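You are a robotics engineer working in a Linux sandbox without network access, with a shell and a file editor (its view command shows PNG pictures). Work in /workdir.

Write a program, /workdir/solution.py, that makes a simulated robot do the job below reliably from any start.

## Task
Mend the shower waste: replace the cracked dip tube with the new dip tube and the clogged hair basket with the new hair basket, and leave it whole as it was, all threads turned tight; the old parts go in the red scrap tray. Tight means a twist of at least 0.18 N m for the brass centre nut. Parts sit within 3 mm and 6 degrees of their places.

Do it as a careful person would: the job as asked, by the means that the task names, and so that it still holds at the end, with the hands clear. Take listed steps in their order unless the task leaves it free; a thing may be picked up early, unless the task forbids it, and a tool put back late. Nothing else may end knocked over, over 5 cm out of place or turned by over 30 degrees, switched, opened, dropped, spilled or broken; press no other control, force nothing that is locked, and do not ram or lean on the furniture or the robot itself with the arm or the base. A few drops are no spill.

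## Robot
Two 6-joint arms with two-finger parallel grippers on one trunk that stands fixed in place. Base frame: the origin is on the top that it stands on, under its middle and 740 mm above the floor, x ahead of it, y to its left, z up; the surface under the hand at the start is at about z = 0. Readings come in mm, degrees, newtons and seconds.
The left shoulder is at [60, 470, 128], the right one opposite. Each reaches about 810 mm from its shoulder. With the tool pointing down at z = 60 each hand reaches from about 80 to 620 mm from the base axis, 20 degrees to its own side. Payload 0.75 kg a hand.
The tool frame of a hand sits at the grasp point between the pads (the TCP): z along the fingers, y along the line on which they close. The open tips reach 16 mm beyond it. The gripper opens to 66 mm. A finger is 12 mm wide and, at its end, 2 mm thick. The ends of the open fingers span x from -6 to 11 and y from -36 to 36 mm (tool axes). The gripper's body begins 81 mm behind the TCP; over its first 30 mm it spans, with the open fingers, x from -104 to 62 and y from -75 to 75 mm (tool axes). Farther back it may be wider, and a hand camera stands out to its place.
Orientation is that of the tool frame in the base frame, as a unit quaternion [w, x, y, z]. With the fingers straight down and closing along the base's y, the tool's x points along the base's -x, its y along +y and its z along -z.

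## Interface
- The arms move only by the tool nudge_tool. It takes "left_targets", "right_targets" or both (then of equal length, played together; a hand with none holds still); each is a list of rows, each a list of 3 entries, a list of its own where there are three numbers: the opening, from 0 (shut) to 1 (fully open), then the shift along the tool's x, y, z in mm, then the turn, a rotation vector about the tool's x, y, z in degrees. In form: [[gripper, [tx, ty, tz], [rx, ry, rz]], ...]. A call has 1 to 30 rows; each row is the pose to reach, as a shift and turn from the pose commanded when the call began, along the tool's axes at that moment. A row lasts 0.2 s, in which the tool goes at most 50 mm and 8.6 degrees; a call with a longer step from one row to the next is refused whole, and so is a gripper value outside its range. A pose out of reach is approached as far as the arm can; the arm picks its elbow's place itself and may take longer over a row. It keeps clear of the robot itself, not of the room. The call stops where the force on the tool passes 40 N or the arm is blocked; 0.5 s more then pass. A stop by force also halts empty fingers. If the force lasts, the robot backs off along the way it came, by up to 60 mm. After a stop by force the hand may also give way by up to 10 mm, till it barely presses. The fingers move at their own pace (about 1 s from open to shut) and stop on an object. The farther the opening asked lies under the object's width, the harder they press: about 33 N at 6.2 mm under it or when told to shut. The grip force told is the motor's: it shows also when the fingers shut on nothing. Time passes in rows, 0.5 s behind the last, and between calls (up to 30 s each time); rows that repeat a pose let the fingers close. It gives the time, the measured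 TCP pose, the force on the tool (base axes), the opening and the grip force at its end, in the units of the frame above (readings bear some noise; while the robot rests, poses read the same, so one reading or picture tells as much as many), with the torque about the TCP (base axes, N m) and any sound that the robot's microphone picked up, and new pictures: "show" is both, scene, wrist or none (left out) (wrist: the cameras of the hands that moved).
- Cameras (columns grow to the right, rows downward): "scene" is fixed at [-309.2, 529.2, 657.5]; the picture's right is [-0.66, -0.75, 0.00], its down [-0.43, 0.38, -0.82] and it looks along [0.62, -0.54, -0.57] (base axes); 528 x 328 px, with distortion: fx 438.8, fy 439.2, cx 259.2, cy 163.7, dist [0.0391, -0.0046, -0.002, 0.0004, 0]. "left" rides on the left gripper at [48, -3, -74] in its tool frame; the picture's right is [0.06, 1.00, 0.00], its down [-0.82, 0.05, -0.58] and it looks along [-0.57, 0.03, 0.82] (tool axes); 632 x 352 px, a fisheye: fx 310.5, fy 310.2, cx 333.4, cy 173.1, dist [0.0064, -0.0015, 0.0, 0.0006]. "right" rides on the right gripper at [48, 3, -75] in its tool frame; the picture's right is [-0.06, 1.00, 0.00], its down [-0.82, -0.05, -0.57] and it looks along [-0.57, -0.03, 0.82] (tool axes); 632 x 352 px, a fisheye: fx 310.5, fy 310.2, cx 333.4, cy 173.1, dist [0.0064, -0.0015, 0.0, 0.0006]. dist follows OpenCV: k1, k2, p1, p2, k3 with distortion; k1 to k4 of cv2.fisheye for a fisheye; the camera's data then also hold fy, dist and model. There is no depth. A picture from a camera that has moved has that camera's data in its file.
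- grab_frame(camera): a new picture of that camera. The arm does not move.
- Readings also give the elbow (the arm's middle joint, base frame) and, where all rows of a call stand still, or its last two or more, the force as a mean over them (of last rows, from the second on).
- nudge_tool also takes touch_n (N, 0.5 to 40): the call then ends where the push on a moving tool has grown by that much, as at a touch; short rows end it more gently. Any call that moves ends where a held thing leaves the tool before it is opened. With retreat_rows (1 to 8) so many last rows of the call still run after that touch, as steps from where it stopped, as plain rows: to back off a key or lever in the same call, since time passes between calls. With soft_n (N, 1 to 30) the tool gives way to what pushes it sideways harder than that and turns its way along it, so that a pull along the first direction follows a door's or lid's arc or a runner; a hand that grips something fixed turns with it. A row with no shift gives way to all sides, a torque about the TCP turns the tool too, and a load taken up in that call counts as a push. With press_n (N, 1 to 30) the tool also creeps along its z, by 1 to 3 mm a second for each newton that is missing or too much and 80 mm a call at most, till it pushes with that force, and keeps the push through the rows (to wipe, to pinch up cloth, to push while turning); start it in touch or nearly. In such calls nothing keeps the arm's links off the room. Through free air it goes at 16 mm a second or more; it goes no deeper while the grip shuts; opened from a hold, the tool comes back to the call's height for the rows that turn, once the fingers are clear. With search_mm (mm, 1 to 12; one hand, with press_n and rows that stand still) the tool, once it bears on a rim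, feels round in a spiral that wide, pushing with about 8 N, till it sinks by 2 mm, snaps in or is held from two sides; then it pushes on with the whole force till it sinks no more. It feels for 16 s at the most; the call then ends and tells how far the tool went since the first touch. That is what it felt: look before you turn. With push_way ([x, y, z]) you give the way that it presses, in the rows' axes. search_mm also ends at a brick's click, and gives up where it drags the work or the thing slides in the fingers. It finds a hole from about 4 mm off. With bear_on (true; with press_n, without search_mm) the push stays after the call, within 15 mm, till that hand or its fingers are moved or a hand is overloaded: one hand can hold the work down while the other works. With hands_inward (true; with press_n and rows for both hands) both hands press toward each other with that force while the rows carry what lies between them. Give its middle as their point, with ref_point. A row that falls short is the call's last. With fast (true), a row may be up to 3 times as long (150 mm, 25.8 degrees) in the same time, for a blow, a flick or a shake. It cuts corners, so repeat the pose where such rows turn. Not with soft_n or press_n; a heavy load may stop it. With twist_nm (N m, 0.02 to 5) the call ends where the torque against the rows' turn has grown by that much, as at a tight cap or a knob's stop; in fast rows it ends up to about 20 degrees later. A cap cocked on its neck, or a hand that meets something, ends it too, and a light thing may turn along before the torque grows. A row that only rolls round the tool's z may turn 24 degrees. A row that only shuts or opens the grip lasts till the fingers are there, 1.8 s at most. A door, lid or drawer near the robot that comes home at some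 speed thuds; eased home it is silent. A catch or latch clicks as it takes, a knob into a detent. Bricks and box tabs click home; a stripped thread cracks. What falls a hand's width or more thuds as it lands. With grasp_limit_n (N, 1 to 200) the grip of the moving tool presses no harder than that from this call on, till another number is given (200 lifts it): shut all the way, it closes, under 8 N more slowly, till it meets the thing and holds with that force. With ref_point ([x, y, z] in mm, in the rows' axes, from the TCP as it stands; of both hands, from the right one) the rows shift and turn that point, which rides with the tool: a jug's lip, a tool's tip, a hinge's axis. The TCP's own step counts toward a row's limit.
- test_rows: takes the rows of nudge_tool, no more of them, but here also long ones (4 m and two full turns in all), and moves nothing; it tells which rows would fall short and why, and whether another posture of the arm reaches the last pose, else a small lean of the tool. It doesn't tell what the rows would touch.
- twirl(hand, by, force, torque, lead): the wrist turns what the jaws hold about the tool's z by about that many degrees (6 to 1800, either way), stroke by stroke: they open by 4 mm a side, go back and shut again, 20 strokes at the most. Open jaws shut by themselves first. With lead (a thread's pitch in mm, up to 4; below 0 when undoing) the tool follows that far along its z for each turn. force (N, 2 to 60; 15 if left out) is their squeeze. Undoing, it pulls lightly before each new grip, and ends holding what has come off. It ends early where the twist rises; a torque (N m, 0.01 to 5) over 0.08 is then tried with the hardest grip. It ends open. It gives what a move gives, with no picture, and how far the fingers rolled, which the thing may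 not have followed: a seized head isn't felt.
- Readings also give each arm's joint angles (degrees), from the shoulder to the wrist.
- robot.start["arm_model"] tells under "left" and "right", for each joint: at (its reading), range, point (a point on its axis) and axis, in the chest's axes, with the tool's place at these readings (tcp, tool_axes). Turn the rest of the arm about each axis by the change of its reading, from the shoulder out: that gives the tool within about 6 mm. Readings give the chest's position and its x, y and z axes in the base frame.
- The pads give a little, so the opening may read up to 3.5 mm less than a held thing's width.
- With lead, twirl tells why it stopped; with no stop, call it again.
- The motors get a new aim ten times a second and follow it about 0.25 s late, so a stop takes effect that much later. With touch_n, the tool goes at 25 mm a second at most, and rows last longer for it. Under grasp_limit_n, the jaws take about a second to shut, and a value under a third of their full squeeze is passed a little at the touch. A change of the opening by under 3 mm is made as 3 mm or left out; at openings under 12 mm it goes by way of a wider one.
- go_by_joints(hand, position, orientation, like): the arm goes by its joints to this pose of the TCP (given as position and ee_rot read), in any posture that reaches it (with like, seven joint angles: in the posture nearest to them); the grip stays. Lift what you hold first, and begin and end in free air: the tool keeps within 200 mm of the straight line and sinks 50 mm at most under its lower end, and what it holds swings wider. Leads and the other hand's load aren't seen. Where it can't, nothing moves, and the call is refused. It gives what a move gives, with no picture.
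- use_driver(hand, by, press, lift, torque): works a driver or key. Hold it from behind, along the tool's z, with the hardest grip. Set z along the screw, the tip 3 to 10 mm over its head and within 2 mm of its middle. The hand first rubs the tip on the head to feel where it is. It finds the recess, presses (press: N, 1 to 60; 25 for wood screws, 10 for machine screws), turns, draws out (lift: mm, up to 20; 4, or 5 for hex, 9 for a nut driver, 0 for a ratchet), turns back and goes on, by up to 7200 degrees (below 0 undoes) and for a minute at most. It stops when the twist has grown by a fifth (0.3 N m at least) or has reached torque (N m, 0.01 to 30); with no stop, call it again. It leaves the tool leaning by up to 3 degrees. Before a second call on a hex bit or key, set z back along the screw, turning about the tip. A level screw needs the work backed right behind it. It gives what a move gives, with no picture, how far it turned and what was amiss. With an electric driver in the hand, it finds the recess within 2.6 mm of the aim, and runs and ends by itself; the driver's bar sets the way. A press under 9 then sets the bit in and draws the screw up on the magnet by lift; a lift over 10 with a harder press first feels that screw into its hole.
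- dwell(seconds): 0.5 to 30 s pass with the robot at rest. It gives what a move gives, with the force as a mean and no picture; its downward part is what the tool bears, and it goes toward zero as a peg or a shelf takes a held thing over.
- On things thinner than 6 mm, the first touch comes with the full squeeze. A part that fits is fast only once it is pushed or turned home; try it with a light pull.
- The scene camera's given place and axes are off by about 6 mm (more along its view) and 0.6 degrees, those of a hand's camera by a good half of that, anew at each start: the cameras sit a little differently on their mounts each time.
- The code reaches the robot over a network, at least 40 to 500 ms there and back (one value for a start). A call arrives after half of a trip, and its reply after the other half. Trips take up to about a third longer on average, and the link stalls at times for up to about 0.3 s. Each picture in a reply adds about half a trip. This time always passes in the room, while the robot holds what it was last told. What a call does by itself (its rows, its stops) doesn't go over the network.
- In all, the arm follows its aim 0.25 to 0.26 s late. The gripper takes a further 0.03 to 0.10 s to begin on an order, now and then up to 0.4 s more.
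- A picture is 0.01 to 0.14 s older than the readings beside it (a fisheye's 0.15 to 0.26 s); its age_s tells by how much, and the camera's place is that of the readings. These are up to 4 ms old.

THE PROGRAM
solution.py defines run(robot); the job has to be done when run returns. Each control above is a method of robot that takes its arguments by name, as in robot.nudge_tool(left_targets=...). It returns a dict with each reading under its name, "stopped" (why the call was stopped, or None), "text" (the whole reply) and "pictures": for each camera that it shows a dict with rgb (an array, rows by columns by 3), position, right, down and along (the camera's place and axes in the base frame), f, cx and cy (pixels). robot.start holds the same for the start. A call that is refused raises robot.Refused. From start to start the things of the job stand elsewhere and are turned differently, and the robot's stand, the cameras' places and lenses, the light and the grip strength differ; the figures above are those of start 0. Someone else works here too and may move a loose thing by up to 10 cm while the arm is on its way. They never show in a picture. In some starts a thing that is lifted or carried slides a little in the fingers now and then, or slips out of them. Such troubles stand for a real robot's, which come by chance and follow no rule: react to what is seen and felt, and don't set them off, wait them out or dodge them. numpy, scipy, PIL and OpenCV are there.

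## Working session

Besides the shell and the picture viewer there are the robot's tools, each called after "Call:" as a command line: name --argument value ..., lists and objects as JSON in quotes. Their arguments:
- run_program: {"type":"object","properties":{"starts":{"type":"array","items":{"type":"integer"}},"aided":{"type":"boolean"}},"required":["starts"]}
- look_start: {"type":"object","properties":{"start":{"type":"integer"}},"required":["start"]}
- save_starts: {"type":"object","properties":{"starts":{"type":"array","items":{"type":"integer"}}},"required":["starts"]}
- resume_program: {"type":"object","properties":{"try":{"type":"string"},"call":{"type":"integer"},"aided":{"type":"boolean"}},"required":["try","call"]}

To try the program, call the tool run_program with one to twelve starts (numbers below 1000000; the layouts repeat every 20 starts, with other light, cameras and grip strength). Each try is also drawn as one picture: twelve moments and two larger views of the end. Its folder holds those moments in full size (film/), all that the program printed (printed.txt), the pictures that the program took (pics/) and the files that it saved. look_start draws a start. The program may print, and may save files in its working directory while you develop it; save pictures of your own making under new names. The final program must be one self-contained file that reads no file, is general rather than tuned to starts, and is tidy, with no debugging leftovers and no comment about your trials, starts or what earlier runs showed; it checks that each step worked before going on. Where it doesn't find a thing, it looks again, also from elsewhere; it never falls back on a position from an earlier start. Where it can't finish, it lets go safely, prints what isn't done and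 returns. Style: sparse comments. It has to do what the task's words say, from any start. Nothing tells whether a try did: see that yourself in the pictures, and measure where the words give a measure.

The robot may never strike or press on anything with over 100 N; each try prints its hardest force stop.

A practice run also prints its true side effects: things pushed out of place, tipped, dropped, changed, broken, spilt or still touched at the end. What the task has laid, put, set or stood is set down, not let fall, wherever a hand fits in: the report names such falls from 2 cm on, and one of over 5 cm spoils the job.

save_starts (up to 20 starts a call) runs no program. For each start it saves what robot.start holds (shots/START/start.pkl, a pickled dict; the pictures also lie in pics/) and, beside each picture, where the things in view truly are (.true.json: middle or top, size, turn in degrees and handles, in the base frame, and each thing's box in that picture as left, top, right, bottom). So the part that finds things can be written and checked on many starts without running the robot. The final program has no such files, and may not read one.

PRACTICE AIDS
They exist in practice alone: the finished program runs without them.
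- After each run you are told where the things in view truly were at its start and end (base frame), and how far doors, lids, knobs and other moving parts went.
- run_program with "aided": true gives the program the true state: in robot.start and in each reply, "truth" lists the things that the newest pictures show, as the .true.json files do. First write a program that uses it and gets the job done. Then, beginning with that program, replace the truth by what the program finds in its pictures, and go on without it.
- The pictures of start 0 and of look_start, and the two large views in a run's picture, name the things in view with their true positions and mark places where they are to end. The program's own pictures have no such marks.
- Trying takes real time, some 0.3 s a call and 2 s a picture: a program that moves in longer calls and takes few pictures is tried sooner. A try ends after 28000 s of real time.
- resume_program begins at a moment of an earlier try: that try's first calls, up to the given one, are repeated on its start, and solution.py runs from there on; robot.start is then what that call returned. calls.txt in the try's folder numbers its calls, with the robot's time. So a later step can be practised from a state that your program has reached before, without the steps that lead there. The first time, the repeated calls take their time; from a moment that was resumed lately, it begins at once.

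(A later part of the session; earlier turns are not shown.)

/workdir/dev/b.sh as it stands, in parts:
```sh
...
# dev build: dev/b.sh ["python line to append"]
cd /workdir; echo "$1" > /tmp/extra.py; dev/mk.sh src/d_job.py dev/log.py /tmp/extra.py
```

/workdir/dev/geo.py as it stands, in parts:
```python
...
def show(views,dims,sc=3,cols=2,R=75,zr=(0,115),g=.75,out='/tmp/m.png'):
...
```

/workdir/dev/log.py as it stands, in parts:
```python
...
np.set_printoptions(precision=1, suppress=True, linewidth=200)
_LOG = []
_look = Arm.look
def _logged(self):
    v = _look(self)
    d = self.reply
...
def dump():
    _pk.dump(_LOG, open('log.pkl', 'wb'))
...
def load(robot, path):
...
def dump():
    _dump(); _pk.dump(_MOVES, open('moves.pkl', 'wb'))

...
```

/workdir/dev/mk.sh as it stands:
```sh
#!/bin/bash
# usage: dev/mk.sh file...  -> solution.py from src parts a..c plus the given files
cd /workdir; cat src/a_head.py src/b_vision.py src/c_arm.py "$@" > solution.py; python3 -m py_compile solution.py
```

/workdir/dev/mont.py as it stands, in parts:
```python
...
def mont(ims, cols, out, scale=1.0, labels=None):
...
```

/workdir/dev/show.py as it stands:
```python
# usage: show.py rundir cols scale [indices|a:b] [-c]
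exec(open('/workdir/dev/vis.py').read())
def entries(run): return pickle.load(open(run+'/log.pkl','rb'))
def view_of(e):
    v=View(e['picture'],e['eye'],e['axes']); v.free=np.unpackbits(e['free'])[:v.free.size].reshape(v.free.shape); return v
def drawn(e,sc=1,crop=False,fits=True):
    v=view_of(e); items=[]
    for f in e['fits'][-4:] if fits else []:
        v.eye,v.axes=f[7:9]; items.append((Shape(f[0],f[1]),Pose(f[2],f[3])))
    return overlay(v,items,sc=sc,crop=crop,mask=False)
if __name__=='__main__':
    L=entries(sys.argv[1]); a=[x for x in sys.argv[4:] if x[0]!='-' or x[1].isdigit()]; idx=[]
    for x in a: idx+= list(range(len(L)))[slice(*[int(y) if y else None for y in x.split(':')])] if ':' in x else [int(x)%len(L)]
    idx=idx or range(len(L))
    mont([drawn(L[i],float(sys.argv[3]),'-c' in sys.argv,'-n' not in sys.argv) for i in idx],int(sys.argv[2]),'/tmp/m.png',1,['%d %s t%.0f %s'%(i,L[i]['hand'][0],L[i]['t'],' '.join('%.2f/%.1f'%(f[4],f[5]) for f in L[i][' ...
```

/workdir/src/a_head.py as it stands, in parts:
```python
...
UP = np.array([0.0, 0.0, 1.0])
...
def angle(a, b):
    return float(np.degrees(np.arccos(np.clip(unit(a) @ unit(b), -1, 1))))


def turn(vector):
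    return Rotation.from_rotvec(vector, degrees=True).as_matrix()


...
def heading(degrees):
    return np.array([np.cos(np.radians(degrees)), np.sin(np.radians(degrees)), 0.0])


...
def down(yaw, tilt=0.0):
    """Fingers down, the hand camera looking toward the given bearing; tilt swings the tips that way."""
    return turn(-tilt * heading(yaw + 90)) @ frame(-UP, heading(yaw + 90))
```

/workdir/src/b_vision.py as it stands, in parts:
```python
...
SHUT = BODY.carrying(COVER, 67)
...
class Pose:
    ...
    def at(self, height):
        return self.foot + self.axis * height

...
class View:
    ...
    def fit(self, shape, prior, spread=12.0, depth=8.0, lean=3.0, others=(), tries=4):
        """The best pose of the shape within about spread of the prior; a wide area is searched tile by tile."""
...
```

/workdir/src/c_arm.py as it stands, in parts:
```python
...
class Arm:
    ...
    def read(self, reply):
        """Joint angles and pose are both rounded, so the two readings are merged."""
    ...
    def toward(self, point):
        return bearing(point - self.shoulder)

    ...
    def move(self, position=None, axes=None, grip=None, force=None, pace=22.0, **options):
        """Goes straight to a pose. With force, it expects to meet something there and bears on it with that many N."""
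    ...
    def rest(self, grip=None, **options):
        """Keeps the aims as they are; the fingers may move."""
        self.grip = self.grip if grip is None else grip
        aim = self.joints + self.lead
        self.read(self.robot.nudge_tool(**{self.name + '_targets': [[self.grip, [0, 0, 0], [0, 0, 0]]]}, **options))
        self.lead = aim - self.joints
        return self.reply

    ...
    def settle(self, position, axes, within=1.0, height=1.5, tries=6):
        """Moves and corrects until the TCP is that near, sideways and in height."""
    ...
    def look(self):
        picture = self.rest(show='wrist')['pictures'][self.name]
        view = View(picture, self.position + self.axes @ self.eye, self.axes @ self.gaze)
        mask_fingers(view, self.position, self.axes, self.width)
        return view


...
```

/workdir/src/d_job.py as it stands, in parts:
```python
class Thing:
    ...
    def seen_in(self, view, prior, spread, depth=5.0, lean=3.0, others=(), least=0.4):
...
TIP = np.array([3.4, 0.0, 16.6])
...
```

Call:
run_program --starts '[0,1,2,3,4,5,6,7]' --aided true

```text
start 0: the program crashed; ended at 489 s after 233 calls; force stops 0; side effects: sw tube is still touched; picture: runs/035_start0/film.png
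truly, at the start (base frame, mm): shower waste body middle [285.0, -32.0, 45.0], turned -95.0 degrees; new dip tube middle [269.0, 302.0, 28.0], turned -171.0 degrees; new hair basket middle [263.0, 166.0, 19.0], turned -88.0 degrees; chrome waste cover middle [275.0, -31.0, 90.0], turned -95.0 degrees; cracked dip tube middle [275.0, -31.0, 42.0], turned -95.0 degrees; red scrap tray top [252.0, -283.0, 4.0], turned -108.0 degrees; waste spares tray middle [275.0, 235.0, 19.0], turned -90.0 degrees; red scrap tray middle [252.0, -283.0, 14.0], turned -108.0 degrees; shower waste leaflet middle [533.0, -51.0, 133.0], turned -90.0 degrees
truly, at the end (base frame, mm): shower waste body middle [284.0, -36.0, 45.0], turned -93.0 degrees; new dip tube middle [352.0, -83.0, 93.0], turned 174.0 degrees; new hair basket middle [263.0, 166.0, 19.0], turned -88.0 degrees; brass centre nut middle [133.0, -100.0, 7.0], turned -143.0 degrees; chrome waste cover middle [68.0, -200.0, 23.0], turned -98.0 degrees; cracked dip tube middle [295.0, -288.0, 28.0], turned -126.0 degrees; clogged hair basket middle [201.0, -262.0, 19.0], turned -104.0 degrees; red scrap tray top [252.0, -283.0, 4.0], turned -108.0 degrees; shower waste leaflet middle [533.0, -51.0, 133.0], turned -90.0 degrees; red scrap tray middle [252.0, -283.0, 14.0], turned -108.0 degrees; waste spares tray middle [275.0, 235.0, 19.0], turned -90.0 degrees; tap grease tub middle [430.0, -560.0, 20.0], turned -110.0 degrees
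, 19.0] yaw -90.0 tilt 0 [0.0, 38.0]
     T tap grease tub [430.0, -560.0, 20.0] yaw -110.0 tilt 0 [0.0, 40.0]
     T shower waste body [284.0, -36.0, 45.0] yaw -93.0 tilt 0 [0.0, 89.0]
     T new dip tube [144.0, 70.0, 24.0] yaw 162.0 tilt 0 [0.0, 48.0]
     T new hair basket [263.0, 166.0, 19.0] yaw -88.0 tilt 0 [4.0, 34.0]
     T brass centre nut [133.0, -100.0, 7.0] yaw -143.0 tilt 0 [0.0, 14.0]
     T chrome waste cover [68.0, -200.0, 23.0] yaw -98.0 tilt 0 [0.0, 45.0]
     T cracked dip tube [295.0, -288.0, 28.0] yaw -126.0 tilt 0 [4.0, 52.0]
     T clogged hair basket [201.0, -262.0, 19.0] yaw -104.0 tilt 0 [4.0, 34.0]
     T red scrap tray [252.0, -283.0, 14.0] yaw -108.0 tilt 0 [0.0, 28.0]
     T shower waste leaflet [533.0, -51.0, 133.0] yaw -90.0 tilt 0 [0.0, 265.0]
     T waste spares tray [275.0, 235.0, 19.0] yaw -90.0 tilt 0 [0.0, 38.0]
     T tap grease tub [430.0, -560.0, 20.0] yaw -110.0 tilt 0 [0.0, 40.0]
[s5.pkl call 217]
217 t459 fit_spare new tube
221 t466 take left new tube
227 t476 insert left new tube
230 t482 park left
Traceback (most recent call last):
  File "solution.py", line 1053, in run
    step()
    ~~~~^^
  File "solution.py", line 1157, in g
    try: return f()
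                ~^^
  File "solution.py", line 1043, in <lambda>
    ('fit the new tube', lambda: self.fit_spare(self.new_tube)),
                                 ~~~~~~~~~~~~~~^^^^^^^^^^^^^^^
  File "solution.py", line 1135, in g
    return f(self, *a, **k)
  File "solution.py", line 971, in fit_spare
    self.insert(arm, part, yaw)
    ~~~~~~~~~~~^^^^^^^^^^^^^^^^
  File "solution.py", line 1135, in g
    return f(self, *a, **k)
  File "solution.py", line 843, in insert
    self.park(arm, yaw)
    ~~~~~~~~~^^^^^^^^^^
  File "solution.py", line 1135, in g
    return f(self, *a, **k)
  File "solution.py", line 810, in park
    if self.set_down(arm, np.r_[spot, 0], yaw):
       ~~~~~~~~~~~~~^^^^^^^^^^^^^^^^^^^^^^^^^^
  File "solution.py", line 791, in set_down
    self.travel(arm, *arm.placing(foot + 60 * UP, yaw))
    ~~~~~~~~~~~^^^^^^^^^^^^^^^^^^^^^^^^^^^^^^^^^^^^^^^^
  File "solution.py", line 644, in travel
    raise Trouble(f'the {arm.name} hand did not get to {position.round()}')
<run_path>.Trouble: the left hand did not get to [ 380. -125.  115.]

start 1: the program crashed; ended at 516 s after 264 calls; force stops 0; side effects: none; picture: runs/035_start1/film.png
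truly, at the start (base frame, mm): shower waste body middle [204.0, -27.0, 45.0], turned -76.0 degrees; new dip tube middle [316.0, 295.0, 28.0], turned 53.0 degrees; new hair basket middle [199.0, 262.0, 19.0], turned -167.0 degrees; chrome waste cover middle [194.0, -29.0, 90.0], turned -76.0 degrees; red scrap tray top [285.0, -242.0, 4.0], turned -91.0 degrees; shower waste leaflet middle [527.0, -18.0, 133.0], turned -88.0 degrees; red scrap tray middle [285.0, -242.0, 14.0], turned -91.0 degrees; waste spares tray middle [275.0, 235.0, 19.0], turned -90.0 degrees
truly, at the end (base frame, mm): shower waste body middle [203.0, -27.0, 45.0], turned -75.0 degrees; new dip tube middle [193.0, -31.0, 42.0], turned 19.0 degrees; new hair basket middle [192.0, -31.0, 60.0], turned 173.0 degrees; brass centre nut middle [17.0, -310.0, 7.0], turned -140.0 degrees; chrome waste cover middle [72.0, -204.0, 23.0], turned -77.0 degrees; cracked dip tube middle [329.0, -241.0, 28.0], turned -108.0 degrees; clogged hair basket middle [228.0, -242.0, 19.0], turned 67.0 degrees; red scrap tray top [285.0, -242.0, 4.0], turned -91.0 degrees; waste spares tray middle [275.0, 235.0, 19.0], turned -90.0 degrees; red scrap tray middle [285.0, -242.0, 14.0], turned -91.0 degrees; thread tape reel middle [412.0, 557.0, 23.0], turned -90.0 degrees; thread tape reel middle [410.0, 560.0, 8.0], turned -90.0 degrees
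  T new dip tube [108.0, 120.0, 24.0] yaw 12.0 tilt 0 [0.0, 48.0]
     T new hair basket [199.0, 262.0, 19.0] yaw -167.0 tilt 0 [4.0, 34.0]
     T brass centre nut [17.0, -310.0, 7.0] yaw -140.0 tilt 0 [0.0, 14.0]
     T chrome waste cover [72.0, -204.0, 23.0] yaw -77.0 tilt 0 [0.0, 45.0]
     T cracked dip tube [329.0, -241.0, 28.0] yaw -108.0 tilt 0 [4.0, 52.0]
     T clogged hair basket [228.0, -242.0, 19.0] yaw 67.0 tilt 0 [4.0, 34.0]
     T red scrap tray [285.0, -242.0, 14.0] yaw -91.0 tilt 0 [0.0, 28.0]
     T waste spares tray [275.0, 235.0, 19.0] yaw -90.0 tilt 0 [0.0, 38.0]
     T shower waste leaflet [527.0, -18.0, 133.0] yaw -88.0 tilt 0 [0.0, 265.0]
     T tap grease tub [430.0, -560.0, 20.0] yaw -110.0 tilt 0 [0.0, 40.0]
[s5.pkl call 203]
203 t420 fit_spare new tube
207 t426 take left new tube
214 t437 insert left new tube
peck [0. 0. 0.] 32.2 [0.3, -2.6, 1.3]
new tube seated 19.65462696754125
[s6.pkl call 232]
232 t462 fit_spare new basket
235 t469 take left new basket
242 t480 insert left new basket
peck [0. 0. 0.] 81.0 [2.7, -9.0, 1.5]
new basket seated 45.74316100503506
[s7.pkl call 260]
260 t506 do_up_nut 
  ! 263 514.6 right right hand out of reach, approached as far as the arm can: row 4 (row 4: the arm would meet the robot's body; short by 9.0 mm and 0.0 degrees)
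  ! 264 515.6 right right hand out of reach, approached as far as the arm can: row 1 (row 1: the arm would meet the robot's body; short by 9.0 mm and 0.0 degrees)
Traceback (most recent call last):
  File "solution.py", line 1053, in run
    step()
    ~~~~^^
  File "solution.py", line 1157, in g
    try: return f()
                ~^^
  File "solution.py", line 1135, in g
    return f(self, *a, **k)
  File "solution.py", line 994, in do_up_nut
    self.find(arm, part, yaw)
    ~~~~~~~~~^^^^^^^^^^^^^^^^
  File "solution.py", line 678, in find
    view = self.peek(arm, thing.pose.at(thing.shape.height), yaw)
  File "solution.py", line 660, in peek
    self.travel(arm, point + axes @ [gap / 3, 0, -gap], axes, 1.0)
    ~~~~~~~~~~~^^^^^^^^^^^^^^^^^^^^^^^^^^^^^^^^^^^^^^^^^^^^^^^^^^^
  File "solution.py", line 644, in travel
    raise Trouble(f'the {arm.name} hand did not get to {position.round()}')
<run_path>.Trouble: the right hand did not get to [  11. -312.   59.]

start 2: the program ran to its end; ended at 469 s after 258 calls; force stops 0; side effects: none; picture: runs/035_start2/film.png
truly, at the start (base frame, mm): shower waste body middle [354.0, -116.0, 45.0], turned -70.0 degrees; new dip tube middle [362.0, 187.0, 29.0], turned -21.0 degrees; new hair basket middle [250.0, 154.0, 19.0], turned -1.0 degrees; chrome waste cover middle [344.0, -120.0, 90.0], turned -70.0 degrees; red scrap tray top [288.0, -349.0, 4.0], turned -87.0 degrees; waste spares tray middle [302.0, 144.0, 19.0], turned -88.0 degrees; red scrap tray middle [288.0, -349.0, 14.0], turned -87.0 degrees; shower waste leaflet middle [570.0, -100.0, 133.0], turned -90.0 degrees
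truly, at the end (base frame, mm): shower waste body middle [356.0, -115.0, 45.0], turned -69.0 degrees; new dip tube middle [151.0, 153.0, 34.0], turned -44.0 degrees; new hair basket middle [250.0, 154.0, 19.0], turned -1.0 degrees; brass centre nut middle [22.0, -302.0, 7.0], turned -109.0 degrees; chrome waste cover middle [77.0, -199.0, 23.0], turned -70.0 degrees; cracked dip tube middle [318.0, -336.0, 28.0], turned -95.0 degrees; clogged hair basket middle [238.0, -347.0, 19.0], turned -86.0 degrees; red scrap tray top [288.0, -349.0, 4.0], turned -87.0 degrees; waste spares tray middle [302.0, 144.0, 19.0], turned -88.0 degrees; red scrap tray middle [288.0, -349.0, 14.0], turned -87.0 degrees
 45.0] yaw -69.0 tilt 0 [0.0, 89.0]
     T new dip tube [118.0, 148.0, 24.0] yaw -26.0 tilt 0 [0.0, 48.0]
     T new hair basket [250.0, 154.0, 19.0] yaw -1.0 tilt 0 [4.0, 34.0]
     T brass centre nut [22.0, -302.0, 7.0] yaw -109.0 tilt 0 [0.0, 14.0]
     T chrome waste cover [77.0, -199.0, 23.0] yaw -70.0 tilt 0 [0.0, 45.0]
     T cracked dip tube [318.0, -336.0, 28.0] yaw -95.0 tilt 0 [4.0, 52.0]
     T clogged hair basket [238.0, -347.0, 19.0] yaw -86.0 tilt 0 [4.0, 34.0]
     T shower waste leaflet [570.0, -100.0, 133.0] yaw -90.0 tilt 0 [0.0, 265.0]
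     T waste spares tray [302.0, 144.0, 19.0] yaw -88.0 tilt 0 [0.0, 38.0]
     T red scrap tray [288.0, -349.0, 14.0] yaw -87.0 tilt 0 [0.0, 28.0]
[s5.pkl call 242]
242 t445 fit_spare new tube
246 t453 take left new tube
  ! 255 466.9 left stopped in row 5 (left hand): the held thing left the tool; the commanded pose is now the measured one
LOST
  File "solution.py", line 1135, in g
    return f(self, *a, **k)
  File "solution.py", line 969, in fit_spare
    arm.move(arm.position + 45 * UP)
    ~~~~~~~~^^^^^^^^^^^^^^^^^^^^^^^^
  File "solution.py", line 484, in move
    raise Lost()

     T shower waste body [356.0, -115.0, 45.0] yaw -69.0 tilt 0 [0.0, 89.0]
     T new dip tube [151.0, 153.0, 34.0] yaw -44.0 tilt 47 [-34.0, 101.0]
     T new hair basket [250.0, 154.0, 19.0] yaw -1.0 tilt 0 [4.0, 34.0]
     T brass centre nut [22.0, -302.0, 7.0] yaw -109.0 tilt 0 [0.0, 14.0]
     T chrome waste cover [77.0, -199.0, 23.0] yaw -70.0 tilt 0 [0.0, 45.0]
     T cracked dip tube [318.0, -336.0, 28.0] yaw -95.0 tilt 0 [4.0, 52.0]
     T clogged hair basket [238.0, -347.0, 19.0] yaw -86.0 tilt 0 [4.0, 34.0]
     T waste spares tray [302.0, 144.0, 19.0] yaw -88.0 tilt 0 [0.0, 38.0]
     T red scrap tray [288.0, -349.0, 14.0] yaw -87.0 tilt 0 [0.0, 28.0]
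     T shower waste body [356.0, -115.0, 45.0] yaw -69.0 tilt 0 [0.0, 89.0]
     T new dip tube [151.0, 153.0, 34.0] yaw -44.0 tilt 47 [-34.0, 101.0]
     T new hair basket [250.0, 154.0, 19.0] yaw -1.0 tilt 0 [4.0, 34.0]
     T brass centre nut [22.0, -302.0, 7.0] yaw -109.0 tilt 0 [0.0, 14.0]
     T chrome waste cover [77.0, -199.0, 23.0] yaw -70.0 tilt 0 [0.0, 45.0]
     T cracked dip tube [318.0, -336.0, 28.0] yaw -95.0 tilt 0 [4.0, 52.0]
     T clogged hair basket [238.0, -347.0, 19.0] yaw -86.0 tilt 0 [4.0, 34.0]
     T waste spares tray [302.0, 144.0, 19.0] yaw -88.0 tilt 0 [0.0, 38.0]
     T red scrap tray [288.0, -349.0, 14.0] yaw -87.0 tilt 0 [0.0, 28.0]

start 3: the program crashed; ended at 397 s after 195 calls; force stops 0; side effects: sw tube old is still touched; sw basket old is still touched; picture: runs/035_start3/film.png
truly, at the start (base frame, mm): shower waste body middle [335.0, 52.0, 45.0], turned -131.0 degrees; new dip tube middle [387.0, 342.0, 29.0], turned 111.0 degrees; new hair basket middle [250.0, 266.0, 21.0], turned -90.0 degrees; chrome waste cover middle [327.0, 59.0, 90.0], turned -131.0 degrees; red scrap tray top [283.0, -230.0, 4.0], turned -113.0 degrees; waste spares tray middle [320.0, 306.0, 19.0], turned -90.0 degrees; red scrap tray middle [283.0, -230.0, 14.0], turned -113.0 degrees; shower waste leaflet middle [576.0, 117.0, 133.0], turned -91.0 degrees; thread tape reel middle [462.0, 607.0, 23.0], turned -90.0 degrees
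truly, at the end (base frame, mm): shower waste body middle [332.0, 49.0, 45.0], turned -127.0 degrees; new dip tube middle [387.0, 342.0, 29.0], turned 111.0 degrees; new hair basket middle [250.0, 266.0, 21.0], turned -90.0 degrees; brass centre nut middle [27.0, 310.0, 7.0], turned -154.0 degrees; chrome waste cover middle [83.0, 207.0, 23.0], turned -130.0 degrees; cracked dip tube middle [244.0, -218.0, 80.0], turned -142.0 degrees; clogged hair basket middle [244.0, -217.0, 98.0], turned -141.0 degrees; red scrap tray middle [283.0, -230.0, 14.0], turned -113.0 degrees; waste spares tray middle [320.0, 306.0, 19.0], turned -90.0 degrees; tap grease tub middle [480.0, -510.0, 20.0], turned -110.0 degrees
[s1.pkl call 34]
34 t88 open_cover 
37 t96 hold_down right
48 t116 take left cover
  ! 58 129.4 left heard: pop
62 t140 park left
[s2.pkl call 72]
72 t157 undo_nut 
nut at 76.65286083265413
136 t295 park left
[s3.pkl call 145]
145 t312 scrap clogged basket
150 t324 take right clogged basket
tray (array([ 288., -232.,    4.]), np.float64(-24.0)) None
tray (array([ 288., -232.,    4.]), np.float64(-24.0)) (array([ 296., -232.,    4.]), np.float64(-24.0))
  ! 169 355.4 right stopped in row 2 (right hand): the force on the tool changed by as much as was asked; the commanded pose now lies on the row's line, as far along as the tool got
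tray (array([ 296., -232.,    4.]), np.float64(-24.0)) None
tray (array([ 296., -232.,    4.]), np.float64(-24.0)) (array([ 296., -232.,    4.]), np.float64(-24.0))
  ! 181 374.9 right stopped in row 2 (right hand): the force on the tool changed by as much as was asked; the commanded pose now lies on the row's line, as far along as the tool got
tray (array([ 296., -232.,    4.]), np.float64(-24.0)) None
tray (array([ 296., -232.,    4.]), np.float64(-24.0)) (array([ 296., -236.,    4.]), np.float64(-24.0))
  ! 193 394.3 right stopped in row 3 (right hand): the force on the tool changed by as much as was asked; the commanded pose now lies on the row's line, as far along as the tool got
Traceback (most recent call last):
  File "solution.py", line 1053, in run
    step()
    ~~~~^^
  File "solution.py", line 1157, in g
    try: return f()
                ~^^
  File "solution.py", line 1041, in <lambda>
    ('scrap the clogged basket', lambda: self.scrap(self.old_basket, -55)),
                                         ~~~~~~~~~~^^^^^^^^^^^^^^^^^^^^^^
  File "solution.py", line 1135, in g
    return f(self, *a, **k)
  File "solution.py", line 962, in scrap
    raise Trouble('no place in the tray')
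<run_path>.Trouble: no place in the tray

start 4: the program crashed; ended at 122 s after 57 calls; force stops 0; side effects: sw cover is still touched; picture: runs/035_start4/film.png
truly, at the start (base frame, mm): shower waste body middle [349.0, -59.0, 45.0], turned -76.0 degrees; new dip tube middle [347.0, 194.0, 30.0], turned -93.0 degrees; new hair basket middle [257.0, 219.0, 20.0], turned 9.0 degrees; chrome waste cover middle [339.0, -62.0, 90.0], turned -76.0 degrees; red scrap tray top [275.0, -305.0, 4.0], turned -76.0 degrees; red scrap tray middle [275.0, -305.0, 14.0], turned -76.0 degrees; waste spares tray middle [303.0, 216.0, 19.0], turned -93.0 degrees; shower waste leaflet middle [579.0, -43.0, 133.0], turned -88.0 degrees
truly, at the end (base frame, mm): shower waste body middle [350.0, -57.0, 47.0], turned -76.0 degrees; new dip tube middle [347.0, 194.0, 30.0], turned -93.0 degrees; new hair basket middle [257.0, 219.0, 20.0], turned 9.0 degrees; chrome waste cover middle [340.0, -60.0, 93.0], turned -76.0 degrees; cracked dip tube middle [340.0, -60.0, 45.0], turned -76.0 degrees; clogged hair basket middle [340.0, -60.0, 63.0], turned -76.0 degrees; red scrap tray top [275.0, -305.0, 4.0], turned -76.0 degrees; waste spares tray middle [303.0, 216.0, 19.0], turned -93.0 degrees; shower waste leaflet middle [579.0, -43.0, 133.0], turned -88.0 degrees; red scrap tray middle [275.0, -305.0, 14.0], turned -76.0 degrees
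[s1.pkl call 34]
34 t85 open_cover 
37 t92 hold_down left
48 t111 take right cover
Traceback (most recent call last):
  File "solution.py", line 1053, in run
    step()
    ~~~~^^
  File "solution.py", line 1157, in g
    try: return f()
                ~^^
  File "solution.py", line 1135, in g
    return f(self, *a, **k)
  File "solution.py", line 897, in open_cover
    self.helper.move(*pressing, force=(6 - force) * UP)
    ~~~~~~~~~~~~~~~~^^^^^^^^^^^^^^^^^^^^^^^^^^^^^^^^^^^
TypeError: <run_path>.Arm.move() argument after * must be an iterable, not NoneType

start 5: the program crashed; ended at 148 s after 72 calls; force stops 1, the hardest at 44 N; side effects: sw cover is still touched; picture: runs/035_start5/film.png
truly, at the start (base frame, mm): shower waste body middle [158.0, -14.0, 45.0], turned -94.0 degrees; new dip tube middle [266.0, 227.0, 30.0], turned -90.0 degrees; new hair basket middle [151.0, 206.0, 21.0], turned -90.0 degrees; chrome waste cover middle [148.0, -13.0, 90.0], turned -94.0 degrees; red scrap tray top [183.0, -254.0, 4.0], turned -99.0 degrees; shower waste leaflet middle [483.0, 43.0, 133.0], turned -90.0 degrees; waste spares tray middle [221.0, 247.0, 19.0], turned -90.0 degrees; red scrap tray middle [183.0, -254.0, 14.0], turned -99.0 degrees
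truly, at the end (base frame, mm): shower waste body middle [424.0, -74.0, 69.0], turned -90.0 degrees; new dip tube middle [266.0, 227.0, 30.0], turned -90.0 degrees; new hair basket middle [151.0, 206.0, 21.0], turned -90.0 degrees; brass centre nut middle [434.0, -71.0, 108.0], turned -90.0 degrees; chrome waste cover middle [437.0, -71.0, 113.0], turned -90.0 degrees; cracked dip tube middle [415.0, -74.0, 71.0], turned -90.0 degrees; clogged hair basket middle [423.0, -73.0, 87.0], turned -90.0 degrees; red scrap tray top [183.0, -254.0, 4.0], turned -99.0 degrees; shower waste leaflet middle [552.0, 52.0, 133.0], turned -79.0 degrees; waste spares tray middle [221.0, 247.0, 19.0], turned -90.0 degrees; red scrap tray middle [183.0, -254.0, 14.0], turned -99.0 degrees; ironing board middle [820.0, -300.0, -301.0], turned 90.0 degrees; iron middle [865.0, 30.0, 215.0], turned 0.0 degrees
truly, parts that move: iron heat dial turns from 0 (shut) to 270 (open) degrees: 0 at the start, 0 to 0 on the way, 0 at the end
[s1.pkl call 34]
34 t84 open_cover 
37 t91 hold_down left
46 t107 take right cover
67 t139 park right
  ! 69 143.5 right right hand out of reach, approached as far as the arm can: row 15 (row 15: the arm is stretched; short by 4.0 mm and 0.0 degrees)
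  ! 71 146.7 right stops so far: 1, the hardest at 44 N | stopped in row 5 (right hand): the force on the tool passed its limit at 44 N (the readings are from after the stop); the commanded pose is now the measured one
  ! 72 147.5 right stops so far: 1, the hardest at 44 N
Traceback (most recent call last):
  File "solution.py", line 1053, in run
    step()
    ~~~~^^
  File "solution.py", line 1157, in g
    try: return f()
                ~^^
  File "solution.py", line 1135, in g
    return f(self, *a, **k)
  File "solution.py", line 903, in open_cover
    self.park(arm, yaw)
    ~~~~~~~~~^^^^^^^^^^
  File "solution.py", line 1135, in g
    return f(self, *a, **k)
  File "solution.py", line 810, in park
    if self.set_down(arm, np.r_[spot, 0], yaw):
       ~~~~~~~~~~~~~^^^^^^^^^^^^^^^^^^^^^^^^^^
  File "solution.py", line 791, in set_down
    self.travel(arm, *arm.placing(foot + 60 * UP, yaw))
    ~~~~~~~~~~~^^^^^^^^^^^^^^^^^^^^^^^^^^^^^^^^^^^^^^^^
  File "solution.py", line 644, in travel
    raise Trouble(f'the {arm.name} hand did not get to {position.round()}')
<run_path>.Trouble: the right hand did not get to [472. -84. 110.]

start 6: the program ran to its end; ended at 560 s after 272 calls; force stops 0; side effects: none; picture: runs/035_start6/film.png
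truly, at the start (base frame, mm): shower waste body middle [328.0, 40.0, 45.0], turned -62.0 degrees; new dip tube middle [370.0, 265.0, 30.0], turned -90.0 degrees; new hair basket middle [255.0, 245.0, 21.0], turned -90.0 degrees; chrome waste cover middle [319.0, 35.0, 90.0], turned -62.0 degrees; red scrap tray top [252.0, -227.0, 4.0], turned -66.0 degrees; waste spares tray middle [325.0, 285.0, 19.0], turned -90.0 degrees; shower waste leaflet middle [587.0, 44.0, 133.0], turned -90.0 degrees; red scrap tray middle [252.0, -227.0, 14.0], turned -66.0 degrees
truly, at the end (base frame, mm): shower waste body middle [330.0, 38.0, 45.0], turned -61.0 degrees; new dip tube middle [147.0, 90.0, 24.0], turned -89.0 degrees; new hair basket middle [255.0, 245.0, 21.0], turned -90.0 degrees; brass centre nut middle [29.0, 304.0, 7.0], turned -96.0 degrees; chrome waste cover middle [84.0, 198.0, 23.0], turned -62.0 degrees; cracked dip tube middle [286.0, -196.0, 28.0], turned -75.0 degrees; clogged hair basket middle [202.0, -242.0, 19.0], turned -62.0 degrees; red scrap tray top [252.0, -227.0, 4.0], turned -66.0 degrees; red scrap tray middle [252.0, -227.0, 14.0], turned -66.0 degrees; waste spares tray middle [325.0, 285.0, 19.0], turned -90.0 degrees; shower waste leaflet middle [587.0, 44.0, 133.0], turned -90.0 degrees; tap grease tub middle [480.0, -510.0, 20.0], turned -110.0 degrees
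0, 320.0, 24.0] yaw -94.0 tilt 0 [0.0, 48.0]
     T new hair basket [255.0, 245.0, 21.0] yaw -90.0 tilt 0 [6.0, 36.0]
     T chrome waste cover [84.0, 198.0, 23.0] yaw -62.0 tilt 0 [0.0, 45.0]
     T cracked dip tube [286.0, -196.0, 28.0] yaw -75.0 tilt 0 [4.0, 52.0]
     T clogged hair basket [202.0, -242.0, 19.0] yaw -62.0 tilt 0 [4.0, 34.0]
     T red scrap tray [252.0, -227.0, 14.0] yaw -66.0 tilt 0 [0.0, 28.0]
     T waste spares tray [325.0, 285.0, 19.0] yaw -90.0 tilt 0 [0.0, 38.0]
     T shower waste leaflet [587.0, 44.0, 133.0] yaw -90.0 tilt 0 [0.0, 265.0]
     T tap grease tub [480.0, -510.0, 20.0] yaw -110.0 tilt 0 [0.0, 40.0]
[s5.pkl call 244]
244 t508 fit_spare new tube
248 t517 take left new tube
255 t528 insert left new tube
258 t536 park left
LOST
  File "solution.py", line 971, in fit_spare
    self.insert(arm, part, yaw)
    ~~~~~~~~~~~^^^^^^^^^^^^^^^^
  File "solution.py", line 1135, in g
    return f(self, *a, **k)
  File "solution.py", line 845, in insert
    raise Lost()

     T shower waste body [330.0, 38.0, 45.0] yaw -61.0 tilt 0 [0.0, 89.0]
     T new dip tube [147.0, 90.0, 24.0] yaw -89.0 tilt 0 [0.0, 48.0]
     T new hair basket [255.0, 245.0, 21.0] yaw -90.0 tilt 0 [6.0, 36.0]
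     T chrome waste cover [84.0, 198.0, 23.0] yaw -62.0 tilt 0 [0.0, 45.0]
     T cracked dip tube [286.0, -196.0, 28.0] yaw -75.0 tilt 0 [4.0, 52.0]
     T clogged hair basket [202.0, -242.0, 19.0] yaw -62.0 tilt 0 [4.0, 34.0]
     T red scrap tray [252.0, -227.0, 14.0] yaw -66.0 tilt 0 [0.0, 28.0]
     T waste spares tray [325.0, 285.0, 19.0] yaw -90.0 tilt 0 [0.0, 38.0]
     T shower waste leaflet [587.0, 44.0, 133.0] yaw -90.0 tilt 0 [0.0, 265.0]
     T tap grease tub [480.0, -510.0, 20.0] yaw -110.0 tilt 0 [0.0, 40.0]
     T shower waste body [330.0, 38.0, 45.0] yaw -61.0 tilt 0 [0.0, 89.0]
     T new dip tube [147.0, 90.0, 24.0] yaw -89.0 tilt 0 [0.0, 48.0]
     T new hair basket [255.0, 245.0, 21.0] yaw -90.0 tilt 0 [6.0, 36.0]
     T chrome waste cover [84.0, 198.0, 23.0] yaw -62.0 tilt 0 [0.0, 45.0]
     T cracked dip tube [286.0, -196.0, 28.0] yaw -75.0 tilt 0 [4.0, 52.0]
     T clogged hair basket [202.0, -242.0, 19.0] yaw -62.0 tilt 0 [4.0, 34.0]
     T red scrap tray [252.0, -227.0, 14.0] yaw -66.0 tilt 0 [0.0, 28.0]
     T waste spares tray [325.0, 285.0, 19.0] yaw -90.0 tilt 0 [0.0, 38.0]
     T shower waste leaflet [587.0, 44.0, 133.0] yaw -90.0 tilt 0 [0.0, 265.0]
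     T tap grease tub [480.0, -510.0, 20.0] yaw -110.0 tilt 0 [0.0, 40.0]

start 7: the program crashed; ended at 437 s after 227 calls; force stops 0; side effects: sw tube is still touched; picture: runs/035_start7/film.png
truly, at the start (base frame, mm): shower waste body middle [275.0, -14.0, 45.0], turned -49.0 degrees; new dip tube middle [317.0, 215.0, 30.0], turned -91.0 degrees; new hair basket middle [199.0, 250.0, 19.0], turned -39.0 degrees; chrome waste cover middle [268.0, -20.0, 90.0], turned -49.0 degrees; cracked dip tube middle [268.0, -20.0, 42.0], turned -49.0 degrees; clogged hair basket middle [268.0, -20.0, 60.0], turned -49.0 degrees; red scrap tray top [252.0, -265.0, 4.0], turned -92.0 degrees; waste spares tray middle [272.0, 235.0, 19.0], turned -91.0 degrees; shower waste leaflet middle [522.0, -66.0, 133.0], turned -89.0 degrees; red scrap tray middle [252.0, -265.0, 14.0], turned -92.0 degrees
truly, at the end (base frame, mm): shower waste body middle [272.0, -18.0, 45.0], turned -44.0 degrees; new dip tube middle [398.0, -197.0, 73.0], turned -113.0 degrees; new hair basket middle [199.0, 250.0, 19.0], turned -39.0 degrees; brass centre nut middle [127.0, -106.0, 7.0], turned -100.0 degrees; chrome waste cover middle [49.0, -205.0, 23.0], turned -49.0 degrees; cracked dip tube middle [294.0, -258.0, 28.0], turned -69.0 degrees; clogged hair basket middle [195.0, -266.0, 19.0], turned -57.0 degrees; red scrap tray top [252.0, -265.0, 4.0], turned -92.0 degrees; shower waste leaflet middle [522.0, -66.0, 133.0], turned -89.0 degrees; red scrap tray middle [252.0, -265.0, 14.0], turned -92.0 degrees; tap grease tub middle [430.0, -560.0, 20.0], turned -110.0 degrees; waste spares tray middle [272.0, 236.0, 19.0], turned -91.0 degrees
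.0, 19.0] yaw -91.0 tilt 0 [0.0, 38.0]
     T tap grease tub [430.0, -560.0, 20.0] yaw -110.0 tilt 0 [0.0, 40.0]
     T shower waste body [272.0, -18.0, 45.0] yaw -44.0 tilt 0 [0.0, 89.0]
     T new dip tube [154.0, 59.0, 24.0] yaw -113.0 tilt 0 [0.0, 48.0]
     T new hair basket [199.0, 250.0, 19.0] yaw -39.0 tilt 0 [4.0, 34.0]
     T brass centre nut [127.0, -106.0, 7.0] yaw -100.0 tilt 0 [0.0, 14.0]
     T chrome waste cover [49.0, -205.0, 23.0] yaw -49.0 tilt 0 [0.0, 45.0]
     T cracked dip tube [294.0, -257.0, 28.0] yaw -69.0 tilt 0 [4.0, 52.0]
     T clogged hair basket [195.0, -266.0, 19.0] yaw -57.0 tilt 0 [4.0, 34.0]
     T red scrap tray [252.0, -265.0, 14.0] yaw -92.0 tilt 0 [0.0, 28.0]
     T shower waste leaflet [522.0, -66.0, 133.0] yaw -89.0 tilt 0 [0.0, 265.0]
     T waste spares tray [272.0, 236.0, 19.0] yaw -91.0 tilt 0 [0.0, 38.0]
     T tap grease tub [430.0, -560.0, 20.0] yaw -110.0 tilt 0 [0.0, 40.0]
[s5.pkl call 211]
211 t406 fit_spare new tube
215 t412 take left new tube
221 t420 insert left new tube
224 t425 park left
Traceback (most recent call last):
  File "solution.py", line 1053, in run
    step()
    ~~~~^^
  File "solution.py", line 1157, in g
    try: return f()
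                ~^^
  File "solution.py", line 1043, in <lambda>
    ('fit the new tube', lambda: self.fit_spare(self.new_tube)),
                                 ~~~~~~~~~~~~~~^^^^^^^^^^^^^^^
  File "solution.py", line 1135, in g
    return f(self, *a, **k)
  File "solution.py", line 971, in fit_spare
    self.insert(arm, part, yaw)
    ~~~~~~~~~~~^^^^^^^^^^^^^^^^
  File "solution.py", line 1135, in g
    return f(self, *a, **k)
  File "solution.py", line 843, in insert
    self.park(arm, yaw)
    ~~~~~~~~~^^^^^^^^^^
  File "solution.py", line 1135, in g
    return f(self, *a, **k)
  File "solution.py", line 810, in park
    if self.set_down(arm, np.r_[spot, 0], yaw):
       ~~~~~~~~~~~~~^^^^^^^^^^^^^^^^^^^^^^^^^^
  File "solution.py", line 791, in set_down
    self.travel(arm, *arm.placing(foot + 60 * UP, yaw))
    ~~~~~~~~~~~^^^^^^^^^^^^^^^^^^^^^^^^^^^^^^^^^^^^^^^^
  File "solution.py", line 644, in travel
    raise Trouble(f'the {arm.name} hand did not get to {position.round()}')
<run_path>.Trouble: the left hand did not get to [ 488. -350.  114.]
```

```bash
cd /workdir; python3 - <<'E'
s=open('dev/log.py').read()
s=s.replace("_LOG = []\n","_LOG = []\n_OUT = open('dev.txt', 'w'); _print = print\ndef print(*a, **k): _print(*a, **k, file=_OUT, flush=True)\n",1)
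open('dev/log.py','w').write(s)
E
cat > /tmp/a.py <<'E'
exec(open('/workdir/dev/show.py').read().split("if __name__")[0])
ims=[];lab=[]
for s in range(8):
    L=entries(f'runs/035_start{s}')
    e=L[17]; ims.append(drawn(e,0.6)); lab.append('%d %s '%(s,e['hand'])+' '.join('%.2f/%.2f'%(f[4],f[5]) for f in e['fits']))
    print(s,[(x['hand'][0],[ (f[2].round(1).tolist(),round(f[4],2)) for f in x['fits'][-1:]]) for x in L[16:20]])
    M=pickle.load(open(f'runs/035_start{s}/moves.pkl','rb'))
    h=e['hand']
    print('   ',[(round(m[1]),m[5].round(1).tolist()) for m in M if m[0]==h and e['t']<m[1]<e['t']+45][:8])
mont(ims,4,'/tmp/m.png',1,lab)
E
python3 /tmp/a.py
```

```text
0 [('r', [([283.2, -32.7, 0.2], 0.74)]), ('l', [([281.1, -34.7, 1.1], 0.57)]), ('r', [([283.4, -32.9, 0.1], 0.69)]), ('r', [([283.4, -32.6, 67.0], 0.61)])]
    [(112, [254.0, 37.6, 88.1]), (114, [253.1, 35.6, 94.6]), (115, [253.7, 35.7, 85.3]), (116, [252.2, 37.0, 85.3]), (135, [236.9, 70.0, 121.5]), (139, [208.4, 141.4, 203.8]), (143, [148.5, 320.1, 222.2])]
1 [('r', [([203.1, -27.1, 1.0], 0.73)]), ('l', [([198.4, -27.8, 2.2], 0.62)]), ('r', [([203.2, -26.9, 1.2], 0.68)]), ('r', [([203.0, -27.0, 67.5], 0.67)])]
    [(106, [181.4, 46.9, 91.6]), (107, [180.8, 44.5, 96.7]), (109, [179.2, 46.1, 91.8]), (110, [179.5, 46.9, 85.5]), (111, [178.4, 47.3, 85.7]), (126, [168.6, 81.7, 123.2]), (130, [150.7, 156.4, 205.4]), (134, [150.1, 320.5, 221.5])]
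2 [('r', [([346.2, -122.1, 0.4], 0.73)]), ('l', [([349.9, -121.3, 2.0], 0.59)]), ('r', [([346.3, -122.3, 0.2], 0.67)]), ('r', [([346.9, -121.9, 67.0], 0.59)])]
    [(101, [319.9, -50.9, 89.5]), (102, [319.0, -51.8, 94.5]), (103, [316.9, -51.4, 85.6]), (104, [319.4, -48.8, 85.2]), (119, [301.9, -16.8, 120.3]), (123, [263.5, 48.6, 205.1]), (127, [149.2, 320.2, 221.9])]
3 [('l', [([327.3, 58.9, 0.2], 0.75)]), ('r', [([326.6, 60.4, 0.6], 0.63)]), ('l', [([327.2, 59.1, 0.4], 0.74)]), ('l', [([327.7, 59.2, 66.9], 0.61)])]
    [(108, [295.4, -11.1, 88.0]), (110, [295.3, -7.2, 94.0]), (111, [295.1, -8.1, 93.4]), (112, [294.9, -9.4, 84.6]), (114, [293.5, -11.6, 82.7]), (133, [277.4, -44.7, 119.5]), (136, [241.7, -109.6, 204.2]), (140, [149.5, -320.3, 222.2])]
4 [('r', [([334.0, -60.0, 0.3], 0.72)]), ('l', [([332.3, -60.6, 1.5], 0.59)]), ('r', [([333.8, -60.1, 0.1], 0.75)]), ('r', [([334.6, -59.8, 67.0], 0.59)])]
    [(104, [299.7, 8.0, 90.2]), (105, [299.9, 6.8, 93.7]), (106, [301.1, 8.3, 93.4]), (108, [299.4, 9.9, 85.0]), (109, [295.8, 19.7, 62.5])]
5 [('r', [([151.2, -12.4, 0.6], 0.72)]), ('l', [([150.7, -12.3, 0.8], 0.64)]), ('r', [([151.5, -12.2, 0.2], 0.64)]), ('r', [([152.4, -12.7, 66.8], 0.6)])]
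    [(102, [139.4, 62.4, 91.1]), (104, [139.6, 63.2, 84.8]), (105, [141.1, 64.4, 84.7]), (119, [138.0, 78.9, 59.1]), (122, [135.9, 83.6, 52.2]), (124, [136.3, 90.3, 43.4]), (128, [134.9, 96.0, 38.0]), (132, [129.6, 125.6, 80.9])]
6 [('l', [([312.5, 37.0, 0.1], 0.73)]), ('r', [([308.9, 38.8, 0.6], 0.59)]), ('l', [([312.1, 36.9, 0.1], 0.67)]), ('l', [([312.8, 37.1, 66.9], 0.61)])]
    [(112, [279.8, -30.4, 89.4]), (114, [279.1, -30.1, 95.1]), (115, [277.1, -29.9, 90.7]), (116, [279.1, -31.2, 92.0]), (118, [279.2, -30.5, 84.6]), (119, [278.4, -30.1, 84.4]), (139, [261.6, -61.5, 121.5]), (143, [230.2, -132.6, 205.2])]
7 [('r', [([271.3, -15.7, 0.7], 0.67)]), ('l', [([266.5, -17.5, 0.0], 0.51)]), ('r', [([271.4, -15.6, 0.5], 0.58)]), ('r', [([271.3, -16.0, 67.5], 0.5)])]
    [(104, [239.7, 53.5, 89.9]), (105, [240.3, 52.8, 84.0]), (106, [240.1, 54.0, 84.1]), (120, [226.8, 87.4, 119.8]), (124, [196.9, 158.6, 206.9]), (128, [149.9, 320.4, 221.5])]
```

View /tmp/m.png

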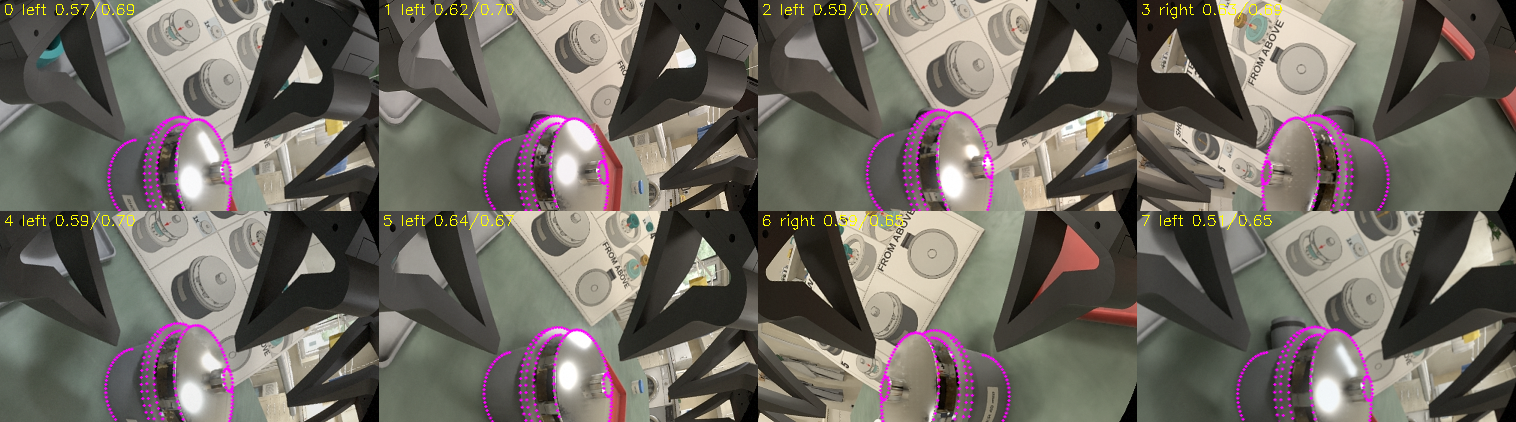

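View /workdir/runs/035_start5/film.png

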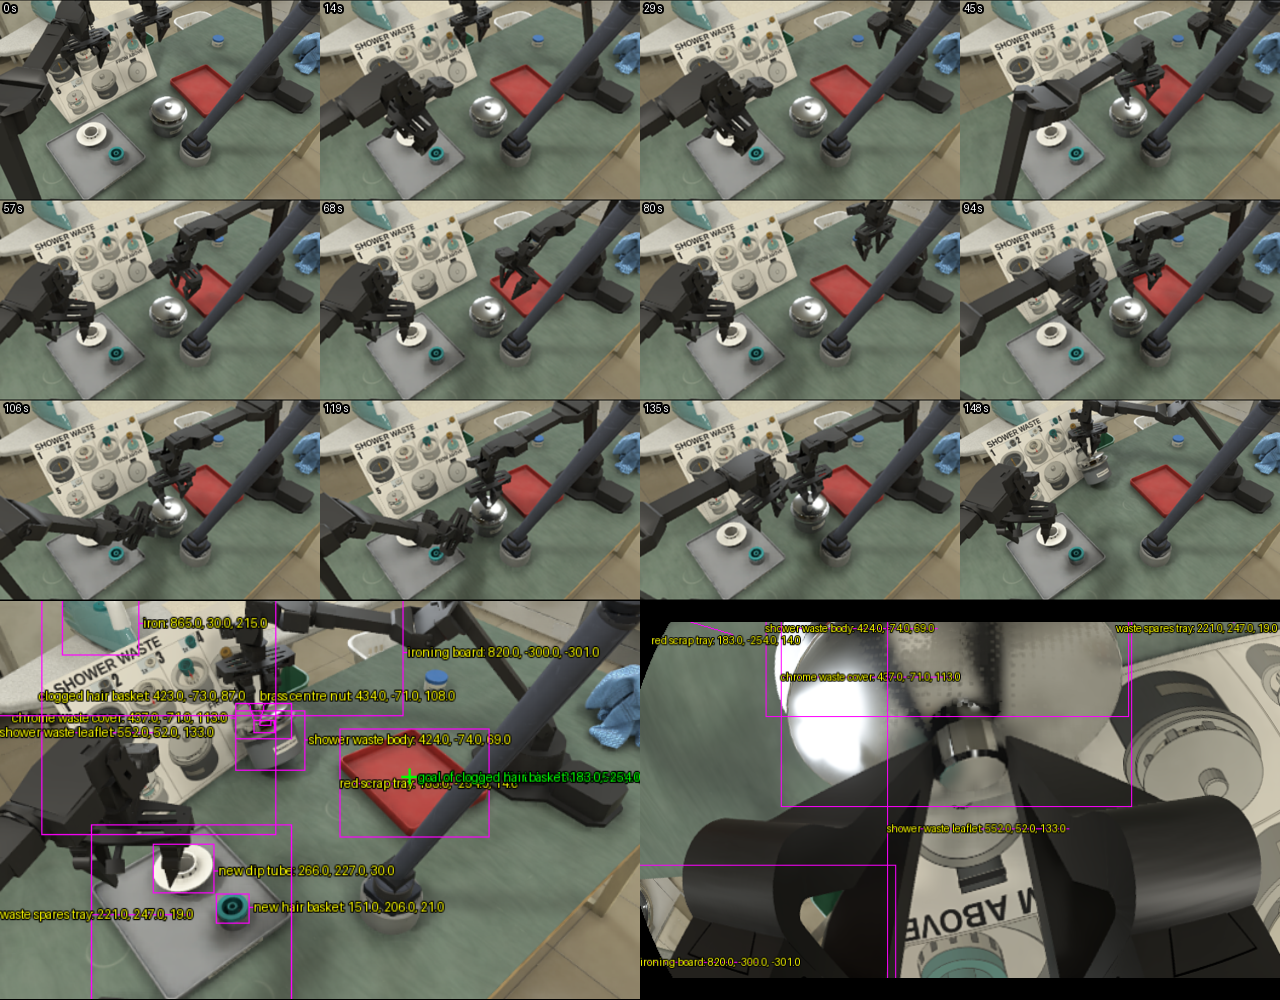

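```bash
cd /workdir; cat > /tmp/extra.py <<'E'
def run(robot):
    job = load(robot, '/workdir/runs/035_start4/s1.pkl')
    arm = job.helper
    way = arm.toward(job.waste.pose.foot); h = heading(way); t = heading(way + 90)
    axes = down(way, 55) @ turn([0, 0, -90 * arm.side])
    spot = job.waste.pose.at(76) - 61.5 * h
    arm.move(spot - 130 * h + 130 * UP, down(way + 90 * arm.side), grip=1.0)
    arm.move(spot + 25 * UP - 50 * axes[:, 2], axes, grip=1.0)
    pose = job.waste.seen_in(arm.look(), job.waste.pose, 14, 6, 1.5, least=0.3)
    arm.rest(0.0)
    def rep(tag, look=True):
        global P
        tip = arm.position + arm.axes @ TIP
        d = tip - pose.foot
        s = '%s read r %.1f t %.1f z %.1f' % (tag, -d @ h, d @ t, d[2]) + ' tilt %.1f' % angle(arm.axes[:, 2], -UP)
        if look:
            P = arm.look().fit(SHUT, pose, 8, 4, 1.5)
            e = tip - P.foot
            s += ' | seen r %.1f t %.1f z %.1f (%.2f/%.2f)' % (-e @ h, e @ t, e[2], P.score, P.seen)
        print(s, arm.reply[arm.name + '_force'])
    for r in (55, 57.5, 59, 60.5, 62, 63.5):
        spot = pose.at(76) - r * h - axes @ TIP
        arm.settle(spot + 6 * UP, axes, 0.7, 2.5)
        rep('--- r %.1f' % r)
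        for f in (3, 10, 18):
            arm.move(spot, axes, force=-f * UP)
            rep('   F%d' % f, f != 10)
            if arm.position[2] < spot[2] - 6: break
        arm.move(spot + 8 * UP - 6 * h, axes)
    dump()
E
dev/mk.sh src/d_job.py dev/log.py /tmp/extra.py
```

```text
(no output)
```

Call:
resume_program --try "035_start4" --call 34

```text
start 4: the program ran to its end; ended at 164 s after 60 calls; force stops 0; side effects: none; picture: runs/036_start4/film.png
truly, at the start (base frame, mm): shower waste body middle [349.0, -59.0, 45.0], turned -76.0 degrees; new dip tube middle [347.0, 194.0, 30.0], turned -93.0 degrees; new hair basket middle [257.0, 219.0, 20.0], turned 9.0 degrees; chrome waste cover middle [339.0, -62.0, 90.0], turned -76.0 degrees; red scrap tray top [275.0, -305.0, 4.0], turned -76.0 degrees; red scrap tray middle [275.0, -305.0, 14.0], turned -76.0 degrees; waste spares tray middle [303.0, 216.0, 19.0], turned -93.0 degrees; shower waste leaflet middle [579.0, -43.0, 133.0], turned -88.0 degrees
truly, at the end (base frame, mm): shower waste body middle [349.0, -59.0, 45.0], turned -76.0 degrees; new dip tube middle [347.0, 194.0, 30.0], turned -93.0 degrees; new hair basket middle [257.0, 219.0, 20.0], turned 9.0 degrees; chrome waste cover middle [339.0, -61.0, 90.0], turned -76.0 degrees; cracked dip tube middle [339.0, -61.0, 42.0], turned -76.0 degrees; clogged hair basket middle [339.0, -61.0, 60.0], turned -76.0 degrees; red scrap tray top [275.0, -305.0, 4.0], turned -76.0 degrees; waste spares tray middle [303.0, 216.0, 19.0], turned -93.0 degrees; shower waste leaflet middle [579.0, -43.0, 133.0], turned -88.0 degrees; red scrap tray middle [275.0, -305.0, 14.0], turned -76.0 degrees
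```

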